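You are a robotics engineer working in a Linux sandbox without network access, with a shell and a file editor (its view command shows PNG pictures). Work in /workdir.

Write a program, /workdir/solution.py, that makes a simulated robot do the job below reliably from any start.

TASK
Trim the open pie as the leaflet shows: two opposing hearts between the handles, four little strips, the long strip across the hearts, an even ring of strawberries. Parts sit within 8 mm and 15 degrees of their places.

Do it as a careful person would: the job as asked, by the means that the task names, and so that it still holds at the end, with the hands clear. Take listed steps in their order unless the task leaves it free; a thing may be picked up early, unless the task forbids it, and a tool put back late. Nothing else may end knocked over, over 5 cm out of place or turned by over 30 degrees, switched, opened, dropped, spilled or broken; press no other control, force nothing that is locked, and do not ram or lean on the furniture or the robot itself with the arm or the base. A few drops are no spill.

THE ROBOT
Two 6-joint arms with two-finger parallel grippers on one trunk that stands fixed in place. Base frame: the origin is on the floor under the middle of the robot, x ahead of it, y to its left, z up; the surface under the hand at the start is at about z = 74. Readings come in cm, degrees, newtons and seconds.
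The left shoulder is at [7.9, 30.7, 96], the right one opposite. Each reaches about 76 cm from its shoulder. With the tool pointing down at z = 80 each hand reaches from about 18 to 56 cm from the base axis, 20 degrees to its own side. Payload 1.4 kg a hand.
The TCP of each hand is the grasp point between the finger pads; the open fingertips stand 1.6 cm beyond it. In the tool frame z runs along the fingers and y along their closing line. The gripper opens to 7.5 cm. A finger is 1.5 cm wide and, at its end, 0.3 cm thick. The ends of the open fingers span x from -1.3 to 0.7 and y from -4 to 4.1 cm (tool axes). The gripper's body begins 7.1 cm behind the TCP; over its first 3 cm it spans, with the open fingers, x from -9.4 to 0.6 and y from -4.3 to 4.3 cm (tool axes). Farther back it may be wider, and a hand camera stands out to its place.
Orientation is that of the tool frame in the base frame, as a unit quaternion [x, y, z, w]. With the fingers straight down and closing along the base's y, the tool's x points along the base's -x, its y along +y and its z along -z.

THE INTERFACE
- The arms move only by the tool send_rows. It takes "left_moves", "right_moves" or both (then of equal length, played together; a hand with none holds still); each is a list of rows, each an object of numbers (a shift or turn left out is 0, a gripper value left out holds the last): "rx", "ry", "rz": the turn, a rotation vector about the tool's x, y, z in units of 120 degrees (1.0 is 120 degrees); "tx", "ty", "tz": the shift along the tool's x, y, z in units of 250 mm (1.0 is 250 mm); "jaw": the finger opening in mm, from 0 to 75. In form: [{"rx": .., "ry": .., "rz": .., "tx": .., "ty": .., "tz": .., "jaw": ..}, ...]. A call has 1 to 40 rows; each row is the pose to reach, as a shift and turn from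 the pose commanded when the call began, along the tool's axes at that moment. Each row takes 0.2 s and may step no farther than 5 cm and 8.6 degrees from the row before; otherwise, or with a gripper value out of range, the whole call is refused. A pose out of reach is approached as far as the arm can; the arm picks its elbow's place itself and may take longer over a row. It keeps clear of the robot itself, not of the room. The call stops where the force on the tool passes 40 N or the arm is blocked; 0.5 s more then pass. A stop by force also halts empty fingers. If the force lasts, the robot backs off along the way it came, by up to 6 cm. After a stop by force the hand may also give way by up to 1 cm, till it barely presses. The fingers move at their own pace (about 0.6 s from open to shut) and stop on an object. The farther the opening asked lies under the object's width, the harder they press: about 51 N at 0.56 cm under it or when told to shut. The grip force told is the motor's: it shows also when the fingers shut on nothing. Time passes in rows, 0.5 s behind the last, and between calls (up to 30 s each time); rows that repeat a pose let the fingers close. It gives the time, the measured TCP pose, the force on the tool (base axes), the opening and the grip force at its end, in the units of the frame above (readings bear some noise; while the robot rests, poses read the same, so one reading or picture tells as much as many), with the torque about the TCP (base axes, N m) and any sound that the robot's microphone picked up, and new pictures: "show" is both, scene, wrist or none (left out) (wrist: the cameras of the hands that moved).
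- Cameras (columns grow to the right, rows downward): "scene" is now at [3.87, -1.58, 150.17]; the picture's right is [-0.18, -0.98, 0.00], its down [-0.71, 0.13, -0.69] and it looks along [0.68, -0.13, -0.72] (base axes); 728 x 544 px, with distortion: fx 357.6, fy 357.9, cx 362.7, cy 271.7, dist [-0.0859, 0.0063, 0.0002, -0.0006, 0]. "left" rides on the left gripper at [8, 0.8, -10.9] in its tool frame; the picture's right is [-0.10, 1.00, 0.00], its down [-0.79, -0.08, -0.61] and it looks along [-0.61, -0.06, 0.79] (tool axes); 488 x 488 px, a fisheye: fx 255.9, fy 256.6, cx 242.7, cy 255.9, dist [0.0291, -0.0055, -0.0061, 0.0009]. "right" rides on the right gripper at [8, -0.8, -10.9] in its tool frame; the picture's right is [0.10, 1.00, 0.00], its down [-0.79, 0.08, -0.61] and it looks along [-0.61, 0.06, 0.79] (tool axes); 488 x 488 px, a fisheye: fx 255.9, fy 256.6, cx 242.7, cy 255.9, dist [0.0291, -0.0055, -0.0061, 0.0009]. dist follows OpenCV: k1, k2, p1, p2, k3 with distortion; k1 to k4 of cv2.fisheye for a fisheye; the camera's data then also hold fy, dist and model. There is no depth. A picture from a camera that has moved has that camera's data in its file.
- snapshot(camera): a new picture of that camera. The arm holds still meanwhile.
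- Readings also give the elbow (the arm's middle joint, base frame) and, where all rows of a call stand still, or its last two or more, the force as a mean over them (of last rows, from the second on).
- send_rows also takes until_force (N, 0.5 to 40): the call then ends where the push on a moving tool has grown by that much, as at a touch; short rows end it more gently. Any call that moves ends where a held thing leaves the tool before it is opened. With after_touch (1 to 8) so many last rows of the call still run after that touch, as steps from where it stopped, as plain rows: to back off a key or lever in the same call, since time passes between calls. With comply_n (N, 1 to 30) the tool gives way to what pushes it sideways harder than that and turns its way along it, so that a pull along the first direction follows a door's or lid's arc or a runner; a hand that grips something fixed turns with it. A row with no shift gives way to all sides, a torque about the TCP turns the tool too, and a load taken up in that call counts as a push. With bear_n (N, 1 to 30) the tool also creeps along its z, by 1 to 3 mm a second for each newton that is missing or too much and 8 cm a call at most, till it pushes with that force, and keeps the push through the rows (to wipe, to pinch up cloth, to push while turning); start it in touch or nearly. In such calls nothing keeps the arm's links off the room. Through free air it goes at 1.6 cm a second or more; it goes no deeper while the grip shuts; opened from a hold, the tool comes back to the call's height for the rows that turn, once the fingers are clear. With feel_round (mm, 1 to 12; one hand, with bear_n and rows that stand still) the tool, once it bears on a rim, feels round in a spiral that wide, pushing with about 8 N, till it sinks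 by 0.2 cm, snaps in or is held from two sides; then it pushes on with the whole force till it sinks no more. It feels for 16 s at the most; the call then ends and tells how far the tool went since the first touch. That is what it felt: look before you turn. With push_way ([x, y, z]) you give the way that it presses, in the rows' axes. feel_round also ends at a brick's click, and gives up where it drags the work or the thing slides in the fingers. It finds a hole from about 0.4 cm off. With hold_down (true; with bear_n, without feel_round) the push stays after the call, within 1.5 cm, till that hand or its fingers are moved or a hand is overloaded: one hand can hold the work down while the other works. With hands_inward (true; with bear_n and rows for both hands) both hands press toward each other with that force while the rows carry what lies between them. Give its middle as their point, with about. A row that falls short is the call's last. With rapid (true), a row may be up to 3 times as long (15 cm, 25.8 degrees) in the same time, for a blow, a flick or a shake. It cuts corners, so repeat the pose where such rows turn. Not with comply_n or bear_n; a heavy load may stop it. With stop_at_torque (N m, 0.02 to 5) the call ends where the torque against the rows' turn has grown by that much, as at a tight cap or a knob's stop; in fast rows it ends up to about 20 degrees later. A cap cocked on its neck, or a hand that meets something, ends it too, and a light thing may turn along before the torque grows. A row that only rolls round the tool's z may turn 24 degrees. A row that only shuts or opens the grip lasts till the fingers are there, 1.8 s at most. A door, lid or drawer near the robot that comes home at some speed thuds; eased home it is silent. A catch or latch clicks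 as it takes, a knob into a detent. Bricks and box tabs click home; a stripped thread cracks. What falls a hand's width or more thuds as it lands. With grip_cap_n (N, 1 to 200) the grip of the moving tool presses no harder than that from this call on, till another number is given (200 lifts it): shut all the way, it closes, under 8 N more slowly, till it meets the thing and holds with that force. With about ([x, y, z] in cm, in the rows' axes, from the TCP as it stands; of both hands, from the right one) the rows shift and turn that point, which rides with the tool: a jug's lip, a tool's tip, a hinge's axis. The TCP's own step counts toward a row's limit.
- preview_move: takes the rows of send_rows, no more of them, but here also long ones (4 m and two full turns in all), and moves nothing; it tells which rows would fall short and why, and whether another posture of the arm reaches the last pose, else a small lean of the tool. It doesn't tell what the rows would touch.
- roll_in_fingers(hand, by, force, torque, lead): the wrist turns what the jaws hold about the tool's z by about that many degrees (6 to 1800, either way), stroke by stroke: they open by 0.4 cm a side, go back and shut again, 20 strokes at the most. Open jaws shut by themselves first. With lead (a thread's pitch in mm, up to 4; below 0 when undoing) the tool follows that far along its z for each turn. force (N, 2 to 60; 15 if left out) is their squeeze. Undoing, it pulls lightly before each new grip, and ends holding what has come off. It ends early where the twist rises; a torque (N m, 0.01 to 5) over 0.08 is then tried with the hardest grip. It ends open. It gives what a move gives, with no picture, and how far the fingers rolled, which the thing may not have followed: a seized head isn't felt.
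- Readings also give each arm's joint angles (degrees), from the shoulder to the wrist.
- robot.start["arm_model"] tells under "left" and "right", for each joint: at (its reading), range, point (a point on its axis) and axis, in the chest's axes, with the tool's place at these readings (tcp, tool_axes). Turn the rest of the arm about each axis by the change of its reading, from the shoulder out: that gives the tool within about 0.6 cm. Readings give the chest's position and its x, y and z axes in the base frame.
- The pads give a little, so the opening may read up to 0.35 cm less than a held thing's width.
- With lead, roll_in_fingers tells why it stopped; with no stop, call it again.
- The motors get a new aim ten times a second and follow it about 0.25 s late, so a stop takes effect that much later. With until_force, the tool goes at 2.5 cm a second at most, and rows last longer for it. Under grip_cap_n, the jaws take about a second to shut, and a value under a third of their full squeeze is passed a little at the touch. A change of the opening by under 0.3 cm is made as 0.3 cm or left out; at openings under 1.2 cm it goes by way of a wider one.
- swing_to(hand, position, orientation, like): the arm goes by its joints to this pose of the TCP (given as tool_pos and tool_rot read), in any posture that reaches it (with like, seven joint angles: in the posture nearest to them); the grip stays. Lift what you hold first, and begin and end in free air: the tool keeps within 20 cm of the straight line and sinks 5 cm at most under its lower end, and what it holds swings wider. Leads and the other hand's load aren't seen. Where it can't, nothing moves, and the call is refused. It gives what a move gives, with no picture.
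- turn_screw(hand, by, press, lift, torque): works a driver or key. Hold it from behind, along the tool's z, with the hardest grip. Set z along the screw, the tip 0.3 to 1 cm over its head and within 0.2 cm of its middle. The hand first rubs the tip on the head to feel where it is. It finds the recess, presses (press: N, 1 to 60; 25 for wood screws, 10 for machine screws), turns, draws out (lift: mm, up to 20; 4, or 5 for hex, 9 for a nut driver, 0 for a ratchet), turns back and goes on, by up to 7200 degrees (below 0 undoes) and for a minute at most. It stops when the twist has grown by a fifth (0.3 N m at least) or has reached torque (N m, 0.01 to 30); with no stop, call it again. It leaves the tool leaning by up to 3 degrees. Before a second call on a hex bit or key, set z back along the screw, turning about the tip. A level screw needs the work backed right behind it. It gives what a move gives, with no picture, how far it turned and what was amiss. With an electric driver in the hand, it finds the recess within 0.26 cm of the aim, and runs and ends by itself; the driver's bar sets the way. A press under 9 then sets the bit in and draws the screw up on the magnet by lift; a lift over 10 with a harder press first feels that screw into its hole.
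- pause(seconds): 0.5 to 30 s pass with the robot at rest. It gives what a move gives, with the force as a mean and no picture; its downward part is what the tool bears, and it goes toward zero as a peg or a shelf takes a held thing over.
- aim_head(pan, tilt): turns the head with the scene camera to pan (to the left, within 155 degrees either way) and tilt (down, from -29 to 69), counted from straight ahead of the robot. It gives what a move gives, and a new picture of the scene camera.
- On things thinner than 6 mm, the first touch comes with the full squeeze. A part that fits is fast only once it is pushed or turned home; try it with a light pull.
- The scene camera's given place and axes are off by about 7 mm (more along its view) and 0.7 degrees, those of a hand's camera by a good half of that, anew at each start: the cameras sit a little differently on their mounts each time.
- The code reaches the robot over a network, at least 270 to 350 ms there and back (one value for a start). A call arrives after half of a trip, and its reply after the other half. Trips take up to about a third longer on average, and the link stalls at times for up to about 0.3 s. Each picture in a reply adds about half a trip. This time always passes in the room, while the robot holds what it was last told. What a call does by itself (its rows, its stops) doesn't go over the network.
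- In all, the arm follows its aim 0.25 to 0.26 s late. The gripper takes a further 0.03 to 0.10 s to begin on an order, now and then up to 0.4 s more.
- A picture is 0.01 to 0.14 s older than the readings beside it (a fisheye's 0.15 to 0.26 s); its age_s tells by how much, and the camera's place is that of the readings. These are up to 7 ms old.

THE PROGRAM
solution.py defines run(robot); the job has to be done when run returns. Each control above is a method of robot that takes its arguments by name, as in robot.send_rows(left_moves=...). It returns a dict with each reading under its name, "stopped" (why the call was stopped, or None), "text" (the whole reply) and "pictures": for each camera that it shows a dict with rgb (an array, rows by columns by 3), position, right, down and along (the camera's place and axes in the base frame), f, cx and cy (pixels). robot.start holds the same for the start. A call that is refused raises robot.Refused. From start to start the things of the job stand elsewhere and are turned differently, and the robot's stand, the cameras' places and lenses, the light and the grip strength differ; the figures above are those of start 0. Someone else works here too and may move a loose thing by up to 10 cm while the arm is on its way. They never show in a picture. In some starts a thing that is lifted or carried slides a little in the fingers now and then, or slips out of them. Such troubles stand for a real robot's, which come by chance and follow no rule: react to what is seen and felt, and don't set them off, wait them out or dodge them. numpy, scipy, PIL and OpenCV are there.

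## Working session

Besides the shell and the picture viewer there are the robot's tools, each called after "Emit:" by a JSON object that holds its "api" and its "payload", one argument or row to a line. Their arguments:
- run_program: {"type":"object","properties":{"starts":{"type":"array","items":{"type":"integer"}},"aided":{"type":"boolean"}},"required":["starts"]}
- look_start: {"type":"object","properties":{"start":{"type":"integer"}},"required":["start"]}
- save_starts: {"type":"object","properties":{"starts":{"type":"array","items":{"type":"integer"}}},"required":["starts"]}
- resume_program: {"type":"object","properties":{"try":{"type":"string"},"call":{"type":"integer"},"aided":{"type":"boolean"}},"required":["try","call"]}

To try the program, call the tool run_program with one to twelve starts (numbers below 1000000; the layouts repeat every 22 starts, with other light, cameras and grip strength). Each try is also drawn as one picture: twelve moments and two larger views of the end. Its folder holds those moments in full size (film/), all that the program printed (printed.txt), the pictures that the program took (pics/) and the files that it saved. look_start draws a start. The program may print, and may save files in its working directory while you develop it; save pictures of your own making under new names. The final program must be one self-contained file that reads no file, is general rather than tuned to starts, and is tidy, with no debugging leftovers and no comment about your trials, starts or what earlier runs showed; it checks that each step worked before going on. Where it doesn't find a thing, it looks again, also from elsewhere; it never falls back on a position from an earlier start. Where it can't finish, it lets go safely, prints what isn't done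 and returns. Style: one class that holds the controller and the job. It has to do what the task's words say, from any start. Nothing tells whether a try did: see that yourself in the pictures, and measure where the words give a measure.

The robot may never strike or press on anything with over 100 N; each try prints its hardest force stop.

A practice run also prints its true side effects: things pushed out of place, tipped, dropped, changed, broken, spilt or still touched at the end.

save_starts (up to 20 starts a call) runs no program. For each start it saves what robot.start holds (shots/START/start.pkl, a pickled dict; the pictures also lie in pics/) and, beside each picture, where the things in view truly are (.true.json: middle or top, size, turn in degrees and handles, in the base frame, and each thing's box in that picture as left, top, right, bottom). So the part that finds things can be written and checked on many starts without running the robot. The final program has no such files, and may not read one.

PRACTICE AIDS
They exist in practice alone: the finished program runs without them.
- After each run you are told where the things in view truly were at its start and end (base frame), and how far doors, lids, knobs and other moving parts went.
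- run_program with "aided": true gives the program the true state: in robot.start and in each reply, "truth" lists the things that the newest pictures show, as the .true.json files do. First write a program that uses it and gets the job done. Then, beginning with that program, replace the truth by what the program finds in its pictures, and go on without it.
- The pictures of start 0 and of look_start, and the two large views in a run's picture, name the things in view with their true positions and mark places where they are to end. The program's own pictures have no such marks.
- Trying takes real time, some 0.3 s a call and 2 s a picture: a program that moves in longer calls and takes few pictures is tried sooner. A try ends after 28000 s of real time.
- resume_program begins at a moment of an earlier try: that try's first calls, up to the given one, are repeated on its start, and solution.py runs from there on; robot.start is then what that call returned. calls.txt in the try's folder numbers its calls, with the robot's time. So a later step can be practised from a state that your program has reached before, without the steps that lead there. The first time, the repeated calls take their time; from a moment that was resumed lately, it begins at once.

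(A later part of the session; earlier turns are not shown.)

```bash
cd /workdir; cat src/p5_job.py
```

```text
    # ---- Handling the parts ----

    def pick(self, move):
        """Take a thing in the planned hold, steering by the hand's camera."""
        hand, thing, hold = move.hand, move.thing, move.hold

        def target():
            pose = max(alike(thing.kind, self.pose(thing)), key=lambda pose: np.sum(pose[:3, :3] * move.start[:3, :3]))
            change = unrigid(inverse(move.start) @ pose)
            if thing.lost or length(change[:3]) > 1.5 or length(change[3:]) > 20:
                raise Trouble(f"a {thing.kind} is not where it was")
            return pose @ hold.tool

        def cost(jaw, margins=MARGINS):
            return self.pose_costs(hand, target()[None], jaw, self.heights([thing], margins=margins))[0]

        self.make_way_for(hand)
        jaw = hold.jaw + WIDER * (cost(hold.jaw + WIDER) < cost(hold.jaw) + 0.5)
        self.hover(hand, target(), jaw=jaw)
        if not np.isfinite(cost(jaw - 0.3, LEAST_MARGINS)):
            raise Trouble(f"there is no room to take a {thing.kind} this way")
        self.come_down(hand, target, 2.5 if thing.kind == "berry" else 1.5)
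        if not self.pinch(hand, hold):
            self.suppose(thing, self.pose(thing), [0.5, 0.5, 0.05, 0.3, 0.3, 10.0])
            thing.lost = True
            self.set_jaw(hand, jaw)
            raise Trouble(f"the fingers did not get a {thing.kind} properly")
        seat = rigid(unrigid(inverse(self.tool_pose(hand)) @ target()) * [1, 0, 1, 0, 1, 0]) @ inverse(hold.tool)
        squashed = apply(seat, SHAPES[thing.kind]) * [1, min(self.jaw(hand) / hold.width, 1), 1]
        self.arms[hand].held = Record(thing=thing, hold=hold, seat=seat, shape=apply(inverse(seat), squashed),
                                      source=target() @ inverse(hold.tool))
        self.suppose(thing, seat, SEATED, hand)
        thing.place = None
        self.rise(hand, look=True)

    def check_grip(self, hand):
        held = self.arms[hand].held
        if held.thing.seen < self.looks and not self.feels_grip(hand, 0.25):
            self.let_go(hand, spread=(1.5, 30.0))
            held.thing.lost = True
            raise Trouble(f"a {held.thing.kind} slipped out of the fingers")

    def let_go(self, hand, spread=(0.3, 5.0)):
        held = self.arms[hand].held
        pose, self.arms[hand].held = self.pose(held.thing), None
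        self.suppose_resting(held.thing, pose[:3, 3], self.yaw(held.thing, pose),
                             held.thing.kind == "berry" and pose[Z, Z] < 0.8, spread)
        self.set_jaw(hand, held.hold.jaw)

    def put(self, hand, goal):
        """Set the held thing down in a pose, steering by the hand's camera. A pose on the pie rides with it."""
        held, pie, on_pie = self.arms[hand].held, self.pose(self.pie), self.on_pie(goal[:3, 3])

        def target():
            self.check_grip(hand)
            wanted = self.pose(self.pie) @ inverse(pie) @ goal if on_pie else goal
            if on_pie and (self.pie.lost or length(wanted[:3, 3] - goal[:3, 3]) > 2.0):
                raise Trouble("the pie is not where it was")
            if clearance(apply(wanted, 0.7 * SHAPES[held.thing.kind]), self.heights()[0]) < -0.2:
                raise Trouble(f"there is no room to put down a {held.thing.kind}")
            tool, seat = wanted @ held.hold.tool, self.local_pose(held.thing)
            if held.thing.kind != "berry":
                tool = turn(Z, -unrigid(tool @ seat @ inverse(wanted))[3 + Z]) @ tool
            return raised(shift(wanted[:3, 3] - (tool @ seat)[:3, 3]) @ tool, 0.05)

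        self.hover(hand, target())
        self.come_down(hand, target, 1.2)
        self.let_go(hand)
        self.rise(hand, look=True)

    def put_away(self, hand):
        """Set the held thing down on the easiest free spot, or else where it came from."""
        held = self.arms[hand].held
        leans = (0.0, RIGHTING_LEAN, LYING_TILT) if held.thing.kind == "berry" else (0.0,)
        poses = np.vstack([self.free_spots(held.thing, lean).reshape(-1, 4, 4) for lean in leans] + [held.source[None]])
        costs = self.pose_costs(hand, poses @ held.hold.tool, held.hold.jaw, self.heights())
        costs += 0.02 * length(poses[:, :3, 3] - self.position(held.thing))
        costs[-1] = 100.0
        self.put(hand, poses[np.argmin(costs)])

    def put_below(self, hand):
        """Set the held thing down on whatever is under it."""
        thing, tool = self.arms[hand].held.thing, self.tool_pose(hand)
        points = np.vstack([apply(tool, np.vstack(hand_points(self.jaw(hand)))), self.corners(thing)])
        try:
            self.reach(hand, raised(tool, 0.2 - clearance(points, self.heights()[0])))
        finally:
            self.let_go(hand, spread=(1.5, 30.0))

    def recover(self, hand):
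        """After trouble: get the hand up and empty."""
        for put_down in (self.put_away, self.put_away, self.put_below, None):
            try:
                if self.arms[hand].held:
                    self.check_grip(hand)
                tips = apply(self.tool_pose(hand), hand_points(self.jaw(hand))[0])
                if clearance(tips, self.heights()[0]) < HOVER / 2:
                    self.rise(hand, look=True)
                if not self.arms[hand].held:
                    return
                put_down(hand)
            except (Trouble, self.robot.Refused) as trouble:
                print("Trouble:", trouble)

    def draw_nearer(self, move):
        """Slide a berry toward the robot under a light touch; the soft arm gives way by what it is sent too low."""
        hand, berry, start = move.hand, move.thing, self.position(move.thing)

        def target():
            if berry.lost or length(self.position(berry) - start) > 1.5:
                raise Trouble("a berry is not where it was")
            return shift(self.position(berry)) @ move.tool

        self.make_way_for(hand)
        self.hover(hand, target(), jaw=3.0)
        self.reach(hand, raised(target(), 2.0), look=True)
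        self.reach(hand, raised(target(), 0.7), jaw=0.0)
        pressed = raised(target(), -1.8)
        self.reach(hand, pressed)
        self.suppose_resting(berry, start + 0.7 * move.way[:3, 3], self.yaw(berry), self.is_lying(berry))
        berry.lost = True
        self.send({hand: self.line(hand, move.way @ pressed)}, pace=0.2)
        self.reach(hand, raised(self.tool_pose(hand), 3.0))
        self.rise(hand, look=True, jaw=4.0)
        if berry.lost or length(self.position(berry) - start) < 1.0:
            raise Trouble("a berry did not come nearer")

    def carry_out(self, move):
        try:
            if move.hold is None:
                self.draw_nearer(move)
            else:
                self.pick(move)
                self.put(move.hand, move.goal)
        except (Trouble, self.robot.Refused) as trouble:
            print("Trouble:", trouble)
            move.thing.setbacks += 1
            self.recover(move.hand)

    # ---- Sliding the pie ----

    def pie_frame(self):
        """The pie's pose with y along its handles and x away from the robot. Distances count along this x."""
        return max(self.pose(self.pie) @ turn(Z, np.array([90.0, 270.0])), key=lambda pose: pose[X, X])

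    def hooks(self, distance):
        """Poses in the pie's frame in which the shut fingers stand by the handles, to slide it by a distance."""
        frame, way, hooks = self.pie_frame(), np.sign(distance), {}
        maps = self.heights(without=[part for part in self.parts if not self.is_on_pie(part)])
        steepest = 54.0 if min(self.reaches(frame[:3, 3])) < 51 else 66.0
        inward, tilt, deep = combinations(np.arange(0.0, 50.0, 8.0), np.arange(38.0, steepest, 3.0), [0, 1])
        along = frame @ shift(np.linspace(0.0, 1.0, 5)[:, None, None] * [distance + way * HOOK_GAP, 0, 0])
        body, boards = hand_points(0.0)[1], cv2.dilate(self.ground, disc(MARGINS[1] / CELL))
        for hand in HANDS:
            tools = (shift([-way * (3.05 + HOOK_GAP), SIDE[hand] * (14.4 - 0.1 * way), HANDLE - TABLE - 0.2])
                     @ hand_turn(-SIDE[hand] * inward, tilt) @ shift(-HOOK_TOUCH[way][deep]))
            costs = sum(self.awkwardness(hand, raised(along[[0, -1]] @ tools, above)).sum(0) for above in (0.0, HOVER))
            room = np.minimum(clearance(apply(frame @ tools, body), maps[0]),
                              clearance(apply(along @ tools, body), boards).min(0) - 0.3)
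            costs += np.where(room < -0.15, np.inf, (inward / 30) ** 2 - 3 * deep + np.maximum(tilt - 53, 0) / 2)
            if not np.isfinite(costs.min()):
                return None
            hooks[hand] = tools[np.argmin(costs)]
        return hooks

    def is_on_pie(self, part):
        return part.origin is not None and self.on_pie(self.position(part))

    def swept(self, distance, hooks):
        """The points that the pie, and the hands that slide it, pass through."""
        pie = [revolved([(0.0, 11.2), (1.6, 12.1), (3.2, 12.9)], 90), apply(turn(Z, 90), np.vstack(HANDLE_SHAPES))]
        hands = [apply(hook, np.vstack(hand_points(0.0))) for hook in hooks.values()]
        along = self.pie_frame() @ shift(np.linspace(0.2, 1.0, 30)[:, None] * [distance, 0, 0])
        return np.vstack([*apply(along, np.vstack(pie + hands)), apply(self.pie_frame(), np.vstack(hands))])

    def in_the_way(self, distance, hooks):
        swept = self.swept(distance, hooks)
        return [part for part in self.resting() if not part.lost and not self.is_on_pie(part)
                and clearance(swept, self.heights(only=[part])[1]) < 0.3]

    def slide_pie(self, distance):
        """Pull or push the pie with a finger at each handle."""
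        hooks, way = self.hooks(distance), np.sign(distance)
        self.park()
        for hand in HANDS:
            self.hover(hand, self.pie_frame() @ hooks[hand], jaw=3.0)
            self.set_jaw(hand, 0.0)
        if self.pie.lost or self.in_the_way(distance, hooks):
            raise Trouble("the pie's way is not clear")
        for hand in HANDS:
            self.come_down(hand, lambda: self.pie_frame() @ hooks[hand], 3.0)
        frame, before = self.pie_frame(), self.pose(self.pie)
        self.home = before[:3, 3] if self.home is None else self.home
        try:
            self.drag(frame, hooks, way, abs(distance) + HOOK_GAP)
        finally:
            done = max(way * self.hook_shifts(frame, hooks)[X].mean() - HOOK_GAP, 0.0)
            self.suppose(self.pie, shift(way * done * frame[:3, X]) @ before, [1.0, 1.0, 0.02, 0.02, 0.02, 5.0])
            self.take_along(before)
            for clear in ([0.0, 0.0, 0.0], -way * HOOK_GAP * frame[:3, X], [0.0, 0.0, HOVER]):
                self.send({hand: self.line(hand, shift(clear) @ self.tool_pose(hand)) for hand in HANDS}, pace=0.5)

    def hook_shifts(self, frame, hooks):
        """How far the hands are from their hooks: ahead, to the left, and up."""
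        return np.transpose([(inverse(frame) @ self.tool_pose(hand) - hooks[hand])[:3, 3] for hand in HANDS])

    def drag(self, frame, hooks, way, distance):
        """Go in short steps, each with just the force that it takes, but stop before a finger leaves its handle."""
        forces, sideways, got, step, stalls = np.zeros(2), np.zeros(2), np.zeros(2), HOOK_GAP, 0
        start = shifts = self.hook_shifts(frame, hooks)
        while got.mean() < distance - 0.5 and stalls < 3 and abs(shifts - start)[Y:].max() < 0.95:
            aims = np.minimum(0.7 * got + 0.3 * got.mean() + step, distance)
            paths = {hand: self.line(hand, frame @ shift([way * aim, 0, 0]) @ hooks[hand])
                     for hand, aim in zip(HANDS, aims)}
            inward = 0.3 * (way > 0) * forces * [-SIDE[hand] for hand in HANDS]
            pushes = np.c_[way * forces, sideways + inward, -2.0 * np.maximum(shifts[Z] - 0.5, 0)] @ frame[:3, :3].T
            self.send(paths, pace=0.25, pushes=dict(zip(HANDS, pushes)))
            shifts = self.hook_shifts(frame, hooks)
            progress, got = np.mean(way * shifts[X] - got), way * shifts[X]
            stalls = (stalls + 1) * (progress < 0.3 and forces.max() == SLIDE_FORCE)
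            forces = np.clip(forces + np.clip(3.0 * (aims - got), -1.5, 2.0), 0.0, SLIDE_FORCE)
            sideways = np.clip(sideways - 1.2 * shifts[Y], -2.0, 2.0)
            step = np.clip(2.0 * progress, 0.8, 2.0)

    def way_to_work(self):
        """How far the pie should come so that both hands can work all over it, as far as the boards allow."""
        frame = self.pie_frame()
        boards = cv2.dilate(self.ground, disc(1.2 / CELL))
        for pull in np.arange(28.0):
            middle, further = apply(frame, np.array([[-pull, 0, 0], [-pull - 1, 0, 0]]))
            front = further[:2] + circle(11.0, 72)[20:53]
            if max(self.reaches(middle)) < 52 or further[X] < 41 or boards[cells(front)].max() > TABLE + 0.1:
                break
        return -pull if pull > 3 else 0.0

    def way_home(self):
        """How far the pie should go to stand where it stood, or a little short of that."""
        push = 0.0 if self.home is None else apply(inverse(self.pie_frame()), self.home[None])[0, X]
        return push - 1.0 if push > 3.0 else 0.0

    def clear_way(self, wanted):
        """Move aside what stands in the pie's way. Gives how far it can then be slid."""
        for _ in range(12):
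            self.keep_track()
            whole = 0.0 if self.pie.lost else wanted()
            distance = next((part for part in (whole, np.clip(whole, -5.0, 5.0)) if part and self.hooks(part)), 0.0)
            if not distance:
                break
            hooks, lane = self.hooks(distance), np.zeros(MAP_SHAPE, np.uint8)
            draw(lane, self.swept(distance, hooks), 1)
            self.reserved, blockers = lane > 0, self.in_the_way(distance, hooks)
            if not blockers:
                return distance
            move = self.move_aside(blockers)
            if move is None:
                break
            self.carry_out(move)
        return 0.0

    def move_pie(self, wanted):
        """Slide the pie in as many goes as it takes; wanted tells what is left of the way."""
        for _ in range(6):
            distance = self.clear_way(wanted)
            if not distance:
                break
            try:
                self.slide_pie(distance)
            except (Trouble, self.robot.Refused) as trouble:
                print("Trouble:", trouble)
                for hand in HANDS:
                    self.recover(hand)
            self.pie.lost = True
            self.survey(*HEAD_AIMS[0])
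        self.reserved[:] = False

    # ---- The job ----

    def goals(self, index):
        """The poses that are right for a place of the design."""
        kind, along, across, yaw = DESIGN[index]
        pie = self.pose(self.pie)
        floor = FILLING + PASTRY_THICKNESS * (kind == "long strip")
        return alike(kind, resting_pose(kind, (pie @ [along, across, 0, 1])[:2], floor, bearing(pie[:3, X]) + yaw))

    def miss(self, part, index):
        """How far a part is from a place: in cm, and in degrees."""
        errors = unrigid(inverse(self.goals(index)) @ self.pose(part))
        angle = 90.0 * self.is_lying(part) if part.kind == "berry" else length(errors[:, 3:]).min()
        return length(errors[0, :3]), angle

    def open_places(self, leeway=1.12):
        """Match the parts that lie right with their places, and give the places that are left, in their order.

        A part that has been found right once has some leeway, as has one that gives trouble.
        """
        for part in self.resting():
            slack, part.place = max(1.0 if part.place is None else leeway, 1.3 * (part.setbacks > 3)), None
            for index in (index for index, (kind, *_) in enumerate(DESIGN) if kind == part.kind and not part.lost):
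                distance, angle = self.miss(part, index)
                if distance < AIMED_MISS[0] * slack and angle < AIMED_MISS[1] * slack:
                    part.place = index
        places = set(range(len(DESIGN))) - {part.place for part in self.parts}
        kinds = [kind for kind, *_ in DESIGN]
        return sorted(places, key=lambda index: (kinds.index(kinds[index]), -self.goals(index)[0, X, 3]))

    def next_move(self, places):
        """The move that best serves the first of the open places, or another of its kind."""
        kind = DESIGN[places[0]][0]
        loose = [part for part in self.resting() if part.place is None and not part.lost]
        parts = [part for part in loose if part.kind == kind]
        strays = [part for part in loose if self.is_on_pie(part)]
        if any(part.kind != kind for part in strays):
            return self.move_aside(strays)
        parts = strays or parts
        far = [part for part in parts if kind == "berry" and min(self.reaches(self.position(part))) > FAR]
        standing = [part for part in parts if not self.is_lying(part) and part not in far]
        places = [index for index in places if DESIGN[index][0] == kind]
        if strays:
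            places.sort(key=lambda index: self.miss(strays[0], index)[0])
        for leans in ([0.0], [-10.0, 10.0]) if kind.endswith("strip") else ([0.0],):
            for index in places[:3] if standing else ():
                goals = (self.goals(index)[:, None] @ turn(X, np.array(leans))).reshape(-1, 4, 4)
                move = self.best_move(standing, lambda part: raised(goals, leans[-1] / 100))
                if move:
                    return move
        lying = [part for part in parts if self.is_lying(part)]
        move = self.best_move(lying, lambda part: self.free_spots(part, RIGHTING_LEAN)[:, 0])
        for berry in () if move else far:
            if berry.setbacks % 4 < 3 and not self.is_lying(berry):
                move = move or self.plan_stroke(berry)
        if move is None:
            neighbours = [other for other in loose if other not in parts
                          and any(length(self.position(other) - self.position(part)) < 8 for part in parts)]
            move = self.move_aside([part for part in parts + neighbours if part.setbacks < 8])
            for berry in far:
                move = move or berry.setbacks < 8 and self.plan_stroke(berry)
            if move:
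                move.thing.setbacks += 1
        return move

    def trim(self):
        """Fill the open places one by one, until a last look finds them all filled."""
        checked, searches = False, 0
        for _ in range(70):
            self.keep_track()
            places = self.open_places()
            move = self.next_move(places) if places and not self.pie.lost else None
            if move:
                self.carry_out(move)
                checked = False
            elif not places and not checked:
                self.inspect()
                checked = True
            elif places and searches < 4:
                kind = DESIGN[places[0]][0]
                self.look_closely([part for part in self.resting() if part.kind == kind and part.place is None])
                self.search()
                searches += 1
            else:
                break

    def inspect(self):
        middle = self.position(self.pie) + [0, 0, FILLING - TABLE]
        for twist in (-30.0, 30.0):
            self.look_at(self.nearer_hand(middle), middle, twist)

    def run(self):
        try:
            self.get_bearings()
            for _ in range(2):
                self.move_pie(self.way_to_work)
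                self.trim()
                self.move_pie(self.way_home)
                self.inspect()
                if not self.open_places(LAST_LEEWAY):
                    break
        except (Trouble, self.robot.Refused) as trouble:
            print("Trouble:", trouble)
        for hand in HANDS:
            self.recover(hand)
        self.park()
        left = range(len(DESIGN)) if self.pie.origin is None else self.open_places(LAST_LEEWAY)
        print("Not done: " + ", ".join(DESIGN[index][0] for index in left) if left else "The pie is trimmed.")


def run(robot):
    PieTrimmer(robot).run()
```

```bash
cd /workdir; cat dev/off.py; cat dev/lg.sh; ls runs/042_start65 | head -20; wc -l runs/042_start65/log.txt
```

```text
import sys,pickle,time,json,glob,os; sys.path.insert(0,'/workdir/dev')
import lib
exec(''.join(open(f).read() for f in sorted(glob.glob('/workdir/src/p?_*.py')))+'\nVERBOSE,STOP=False,""\n'+open('/workdir/dev/devlog.py').read())
def overlay(c,view,k=2,gain=1.25):
    im=cv2.resize(np.ascontiguousarray(view.lens['rgb']),None,fx=k,fy=k,interpolation=cv2.INTER_CUBIC).astype(float)*gain
    im[cv2.resize(view.hidden,None,fx=k,fy=k,interpolation=0)>0]+=[0,0,40]
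    cam=c.camera_pose(view); L=[t for t in (c.pie,*c.parts) if t.origin is not None]
    if view.camera!='scene': L.append(Record(kind='fingers',origin=np.eye(4),hand=view.camera,seen=c.looks,lost=False))
    for t in L:
        rel=inverse(cam)@c.pose(t)
        if unit(rel[:3,3])[2]<.2: continue
        col=(0,255,0) if t.seen==c.looks else (255,0,255) if t.lost else (255,255,0)
        if t.kind=='berry' and c.is_lying(t) and t.seen==c.looks: col=(0,255,255)
        for P,N,*_ in c.edges_of(view,t,inverse(rel)[:3,3]):
            for u,v in (project(view.lens,apply(rel,P))+.5)*k:
                if 0<=u<im.shape[1]-1 and 0<=v<im.shape[0]-1: im[int(v):int(v)+1+(k>1),int(u):int(u)+1+(k>1)]=col
    return im if view.camera=='scene' else im[::-1,::-1]
def mapim(c):
    im=np.zeros(MAP_SHAPE+(3,)); im[c.table]=110; im[c.ground>74.1]=(200,200,120); im[c.clutter]=(60,60,200)
    for t in (c.pie,*c.parts):
        if t.origin is not None: draw(im,apply(c.pose(t),SHAPES[t.kind]),(255,0,255) if t.lost else (0,255,255) if t.kind=='berry' and c.is_lying(t) else (200,0,0) if t.kind in('berry','pie') else (255,255,255))
    return im[::-1,::-1]
def unplain(x,memo):
    if isinstance(x,dict):
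        if '__rec__' in x:
            if x['__rec__'] not in memo: memo[x['__rec__']]=Record(**{k:unplain(v,memo) for k,v in x.items() if k!='__rec__'})
            return memo[x['__rec__']]
        return {k:unplain(v,memo) for k,v in x.items()}
    if isinstance(x,list): return [unplain(v,memo) for v in x]
    return x
def restore(path,cls=None):
    d=unplain(pickle.load(open(path,'rb')),{}); c=object.__new__(cls or PieTrimmer); c.__dict__.update(d)
    g,c.table,c.clutter,c.reserved=[cv2.imdecode(m,0)>0 for m in d['maps']]; c.ground=np.where(g,BOARD,TABLE).astype(np.float32)
    for t in (c.pie,*c.parts): t.__dict__.setdefault('doubts',0); t.__dict__.setdefault('sought',False)
    return c
def rundir(tag):
    return sorted(glob.glob('/workdir/runs/'+(tag if '_' in tag else '*_start'+tag)))[-1]
def step(tag,n,cam='*',cls=None):
    "controller before the study of call n, and its view"
    d=rundir(tag); f=glob.glob('%s/s%03d_%s.pkl'%(d,n,cam))[0]; cam=f.split('_')[-1][:-4]; c=restore(f,cls); p=c.reading['pictures'][cam]
    best=None
    for g in glob.glob('%s/pics/*_%s.json'%(d,cam)):
        j=json.load(open(g)); e=length(np.array(j['position'])-p['position'])+length(np.array(j['along'])-p['along'])+abs(j['age_s']-p['age_s'])
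        if best is None or e<best[0]: best=e,g
    p['rgb']=cv2.imread(best[1][:-4]+'png')[:,:,::-1].copy()
    return c,c.make_view(cam,p)
def looks(tag): return [(int(os.path.basename(f)[1:].split('_')[0]),f.split('_')[-1][:-4]) for f in sorted(glob.glob(rundir(tag)+'/s[0-9]*.pkl'),key=lambda f:int(os.path.basename(f)[1:].split('_')[0]))]
def grid(ims,w):
    h=max(i.shape[0] for i in ims); v=max(i.shape[1] for i in ims); ims=[np.pad(i,((0,h-i.shape[0]),(0,v-i.shape[1]),(0,0))) for i in ims]; ims+=[0*ims[0]]*(-len(ims)%w)
    return np.vstack([np.hstack(ims[i:i+w]) for i in range(0,len(ims),w)])
#!/bin/bash
# lg.sh RUN [pattern] : short log
f=$(ls -d /workdir/runs/*$1 | tail -1)/log.txt
grep -E "${2:-PICK|PUT|RAKE|Trouble|SEARCH|SLID| grip |Not done|The pie}" $f | sed 's/array//g; s/  */ /g; s/\[ /[/g; s/ \]/]/g; s/; the commanded pose is now the measured one//' | cut -c1-${3:-170}
calls.pkl
calls.txt
end.pkl
film
film.png
log.txt
pics
printed.txt
s003_scene.pkl
s005_left.pkl
s006_left.pkl
s007_left.pkl
s008_left.pkl
s009_left.pkl
s012_right.pkl
s013_right.pkl
s014_right.pkl
s015_right.pkl
s016_right.pkl
s018_scene.pkl
462 runs/042_start65/log.txt
```

```bash
cd /workdir; dev/lg.sh 042_start65 "PICK|PUT|RAKE|Trouble|SEARCH|SLID|Not done|The pie" 150 | tail -45; tail -30 runs/042_start65/log.txt | cut -c1-200
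```

```text
140 426.4 PUT heart0 seen [44.51 -3.05 78.72] yaw -90 off [0.1 0.08 0.02] miss 1 0.14 1 
140 426.4 PICK little_strip5 left cost 1.9 at [49.26 20.79 75.21] to [49.3 -8.74 78.7] tilt 31/30 slant -0.00 w 3.60 jaw 4.3 q [-6. 42. 86. 38. 24. 56
154 459.1 PUT little_strip5 seen [49.25 -8.72 78.71] yaw -119 off [-0.04 0.02 0.01] miss 2 0.04 0 
154 459.1 PICK little_strip4 left cost 3.1 at [47.65 25.22 75.2] to [49.26 -3.24 78.7] tilt 25/26 slant 0.00 w 1.40 jaw 2.1 q [-9. 36. 97. 26. -13. -2
166 490.0 PUT little_strip4 seen [49.38 -3.24 78.69] yaw -60 off [0.12 0. -0.01] miss 4 0.12 2 
166 490.0 PICK little_strip2 left cost 2.0 at [46.02 29.66 75.18] to [39.55 -8.79 78.7] tilt 13/14 slant -0.02 w 3.60 jaw 4.3 q [-11. 55. 64. 72. -12.
186 531.8 PUT little_strip2 seen [39.39 -8.76 78.72] yaw 119 off [-0.16 0.03 0.02] miss 3 0.18 0 
186 531.8 PICK little_strip3 left cost 1.1 at [44.41 34.09 75.17] to [39.53 -3.3 78.7] tilt 10/10 slant -0.01 w 3.60 jaw 4.3 q [4. 39. 88. 53. 7. 78.]
204 571.0 PUT little_strip3 seen [39.45 -3.39 78.71] yaw -119 off [-0.08 -0.09 0.01] miss 5 0.13 0 
204 571.0 PICK long_strip6 left cost 1.3 at [54.38 17.33 75.21] to [44.43 -6.03 79.5] tilt 26/26 slant 0.01 w 1.10 jaw 1.8 q [-18. 51. 67. 44. -19. -3
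224 612.4 PUT long_strip6 UNSEEN [44.37 -5.9 79.5] yaw -90 off [-0.05 0.13 0.] miss 6 0.14 0 
224 612.4 PICK berry11 right cost 1.2 at [40.81 -32.69 75.6] to [53. -8.76 80.] tilt 13/14 slant -0.01 w 2.79 jaw 3.5 q [-3. 28. 110. 24. 3. 8.]
238 652.9 PUT berry11 seen [52.96 -8.68 80.01] yaw 0 off [-0.04 0.08 0.01] miss 14 0.08 0 
238 652.9 PICK berry14 right cost 2.5 at [43.17 -26.84 75.61] to [52.96 -3.18 80.] tilt 19/18 slant 0.00 w 2.79 jaw 3.5 q [9. 31. 103. 33. 16. 65.]
251 687.6 PUT berry14 seen [52.82 -3.31 80.] yaw 61 off [-0.15 -0.13 -0.] miss 15 0.20 0 
251 687.6 PICK berry13 right cost 0.8 at [34.33 -30.15 75.6] to [49.77 -13.26 80.] tilt 2/2 slant -0.01 w 2.79 jaw 3.5 q [2. 29. 109. 39. -0. -2.]
263 718.8 PUT berry13 seen [49.78 -13.36 80.01] yaw -75 off [0. -0.1 0.01] miss 13 0.10 0 
263 718.8 PICK berry8 right cost 3.1 at [55.21 -41.15 76.49] to [49.67 1.31 80.] tilt 22/22 slant -0.00 w 2.79 jaw 3.5 q [-12. 48. 73. 33. 0. 0.]
278 757.7 PUT berry8 seen [49.68 1.16 79.99] yaw 105 off [0.01 -0.14 -0.01] miss 16 0.15 0 
278 757.7 PICK berry10 right cost 1.5 at [41.97 -48.67 75.63] to [44.48 -15. 80.] tilt 22/22 slant -0.01 w 2.79 jaw 3.5 q [-27. 32. 104. 17. 1. -0.]
Trouble: a berry slipped out of the fingers
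297 800.8 PICK berry9 right cost 2.5 at [62.04 -42.67 76.53] to [44.37 2.99 80.] tilt 25/26 slant -0.01 w 2.79 jaw 3.5 q [-12. 60. 49. 40. 1. -0.]
310 834.8 PUT berry9 seen [44.06 2.93 80.] yaw 30 off [-0.31 -0.06 -0.] miss 7 0.33 0 
310 834.8 PICK berry15 right cost 1.8 at [60.26 -49.04 76.51] to [39.2 -13.32 80.] tilt 30/30 slant -0.05 w 2.79 jaw 3.5 q [-20. 57. 57. 32. -7. -21.]
323 869.5 PUT berry15 seen [38.84 -13.51 79.98] yaw 31 off [-0.35 -0.2 -0.02] miss 11 0.42 0 
323 869.5 PICK berry12 right cost 2.5 at [59.86 -59.11 75.71] to [39.11 1.25 80.] tilt 30/30 slant -0.01 w 2.79 jaw 3.5 q [-28. 68. 38. 39. 1. -1.]
342 915.3 PUT berry12 seen [38.62 1.47 79.96] yaw -30 off [-0.49 0.21 -0.04] miss 8 0.55 0 
342 915.3 PICK berry12 left cost 1.5 at [38.62 1.47 79.96] to [39.13 1.24 80.] tilt 2/2 slant -0.00 w 2.78 jaw 3.5 q [-47. 51. 58. 75. -3. 58.]
363 965.2 PUT berry12 seen [39.05 1.18 80.] yaw -120 off [-0.08 -0.06 0.] miss 8 0.11 0 
363 965.2 PICK berry7 right cost 3.4 at [68.26 -33.01 75.76] to [35.93 -8.84 80.] tilt 41/42 slant -0.01 w 2.79 jaw 3.5 q [-6. 65. 48. 28. -23. -31.]
378 1009.8 PUT berry7 seen [35.96 -8.97 80.01] yaw -14 off [0.04 -0.13 0.01] miss 10 0.15 0 
380 1019.0 SEARCH
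382 1026.6 SEARCH
384 1034.3 SEARCH
386 1042.1 SEARCH
386 1042.1 SLIDE 16.231424771531934 [44.47 -6. 74.03] 90.34444885074416
411 1106.8 SLID [60.72 -5.9 74.03] 90.34298859738051 False 
416 1124.2 SEARCH pie
420 1141.3 SLIDE -18.0 [60.77 -5.91 74.03] 90.83318649405753
451 1222.7 SLID [48.41 -6.11 74.05] 90.8513684254833 False 
456 1239.8 SLIDE -7.0 [49.66 -6.32 74.] 90.05616712381172
479 1297.5 SLID [42.9 -6.25 74.01] 90.1102676620636 False 
486 1325.5 SEARCH
488 1333.3 SEARCH
490 1341.1 SEARCH
  File "solution.py", line 1795, in trim
    super().trim()
    ~~~~~~~~~~~~^^
  File "solution.py", line 1597, in trim
    self.search()
    ~~~~~~~~~~~^^
  File "solution.py", line 1769, in search
    raise TimeoutError('dev search limit')
TimeoutError: dev search limit

490 1341.1    pie  [43.68 -6.3  74.  ] yaw 90  None 
490 1341.1    heart0  [43.85 -3.33 78.69] yaw -89  1 0.20 1
490 1341.1    heart1  [43.68 -9.21 78.72] yaw 90  0 0.03 1
490 1341.1    little_strip2  [38.78 -9.04 78.7 ] yaw 120  3 0.06 1
490 1341.1    little_strip3  [38.78 -3.67 78.71] yaw -119  5 0.09 0
490 1341.1    little_strip4  [48.67 -3.52 78.71] yaw -60  4 0.13 2
490 1341.1    little_strip5  [48.61 -8.99 78.71] yaw -119  2 0.05 1
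490 1341.1    long_strip6  [43.64 -6.2  79.45] yaw -90  6 0.13 0
490 1341.1    berry7  [35.38 -9.4  79.92] yaw -14  10 0.36 0
490 1341.1    berry8  [48.85  0.95 79.98] yaw 105  16 0.11 0
490 1341.1    berry9  [43.31  2.63 80.  ] yaw 30  7 0.32 0
490 1341.1    berry10  [ 43.38 -15.07  79.92] yaw 60  12 0.43 0
490 1341.1    berry11  [52.37 -8.88 79.99] yaw 0  14 0.20 0
490 1341.1    berry12  [38.15  0.86 80.01] yaw -120  8 0.21 0
490 1341.1    berry13  [ 49.09 -13.7   79.96] yaw -75  13 0.16 0
490 1341.1    berry14  [52.1  -3.51 79.99] yaw 61  15 0.13 0
490 1341.1    berry15  [ 38.12 -13.72  79.91] yaw 31  11 0.34 0
490 1341.1    berry16  [ 73.22 -28.57  75.7 ] yaw -0  None 
TRUE? own max miss 28.81 pie [43.68 -6.3 ] 90.3 home [61.7  -5.87 74.04]
real 1229 s, cpu 57 s
```

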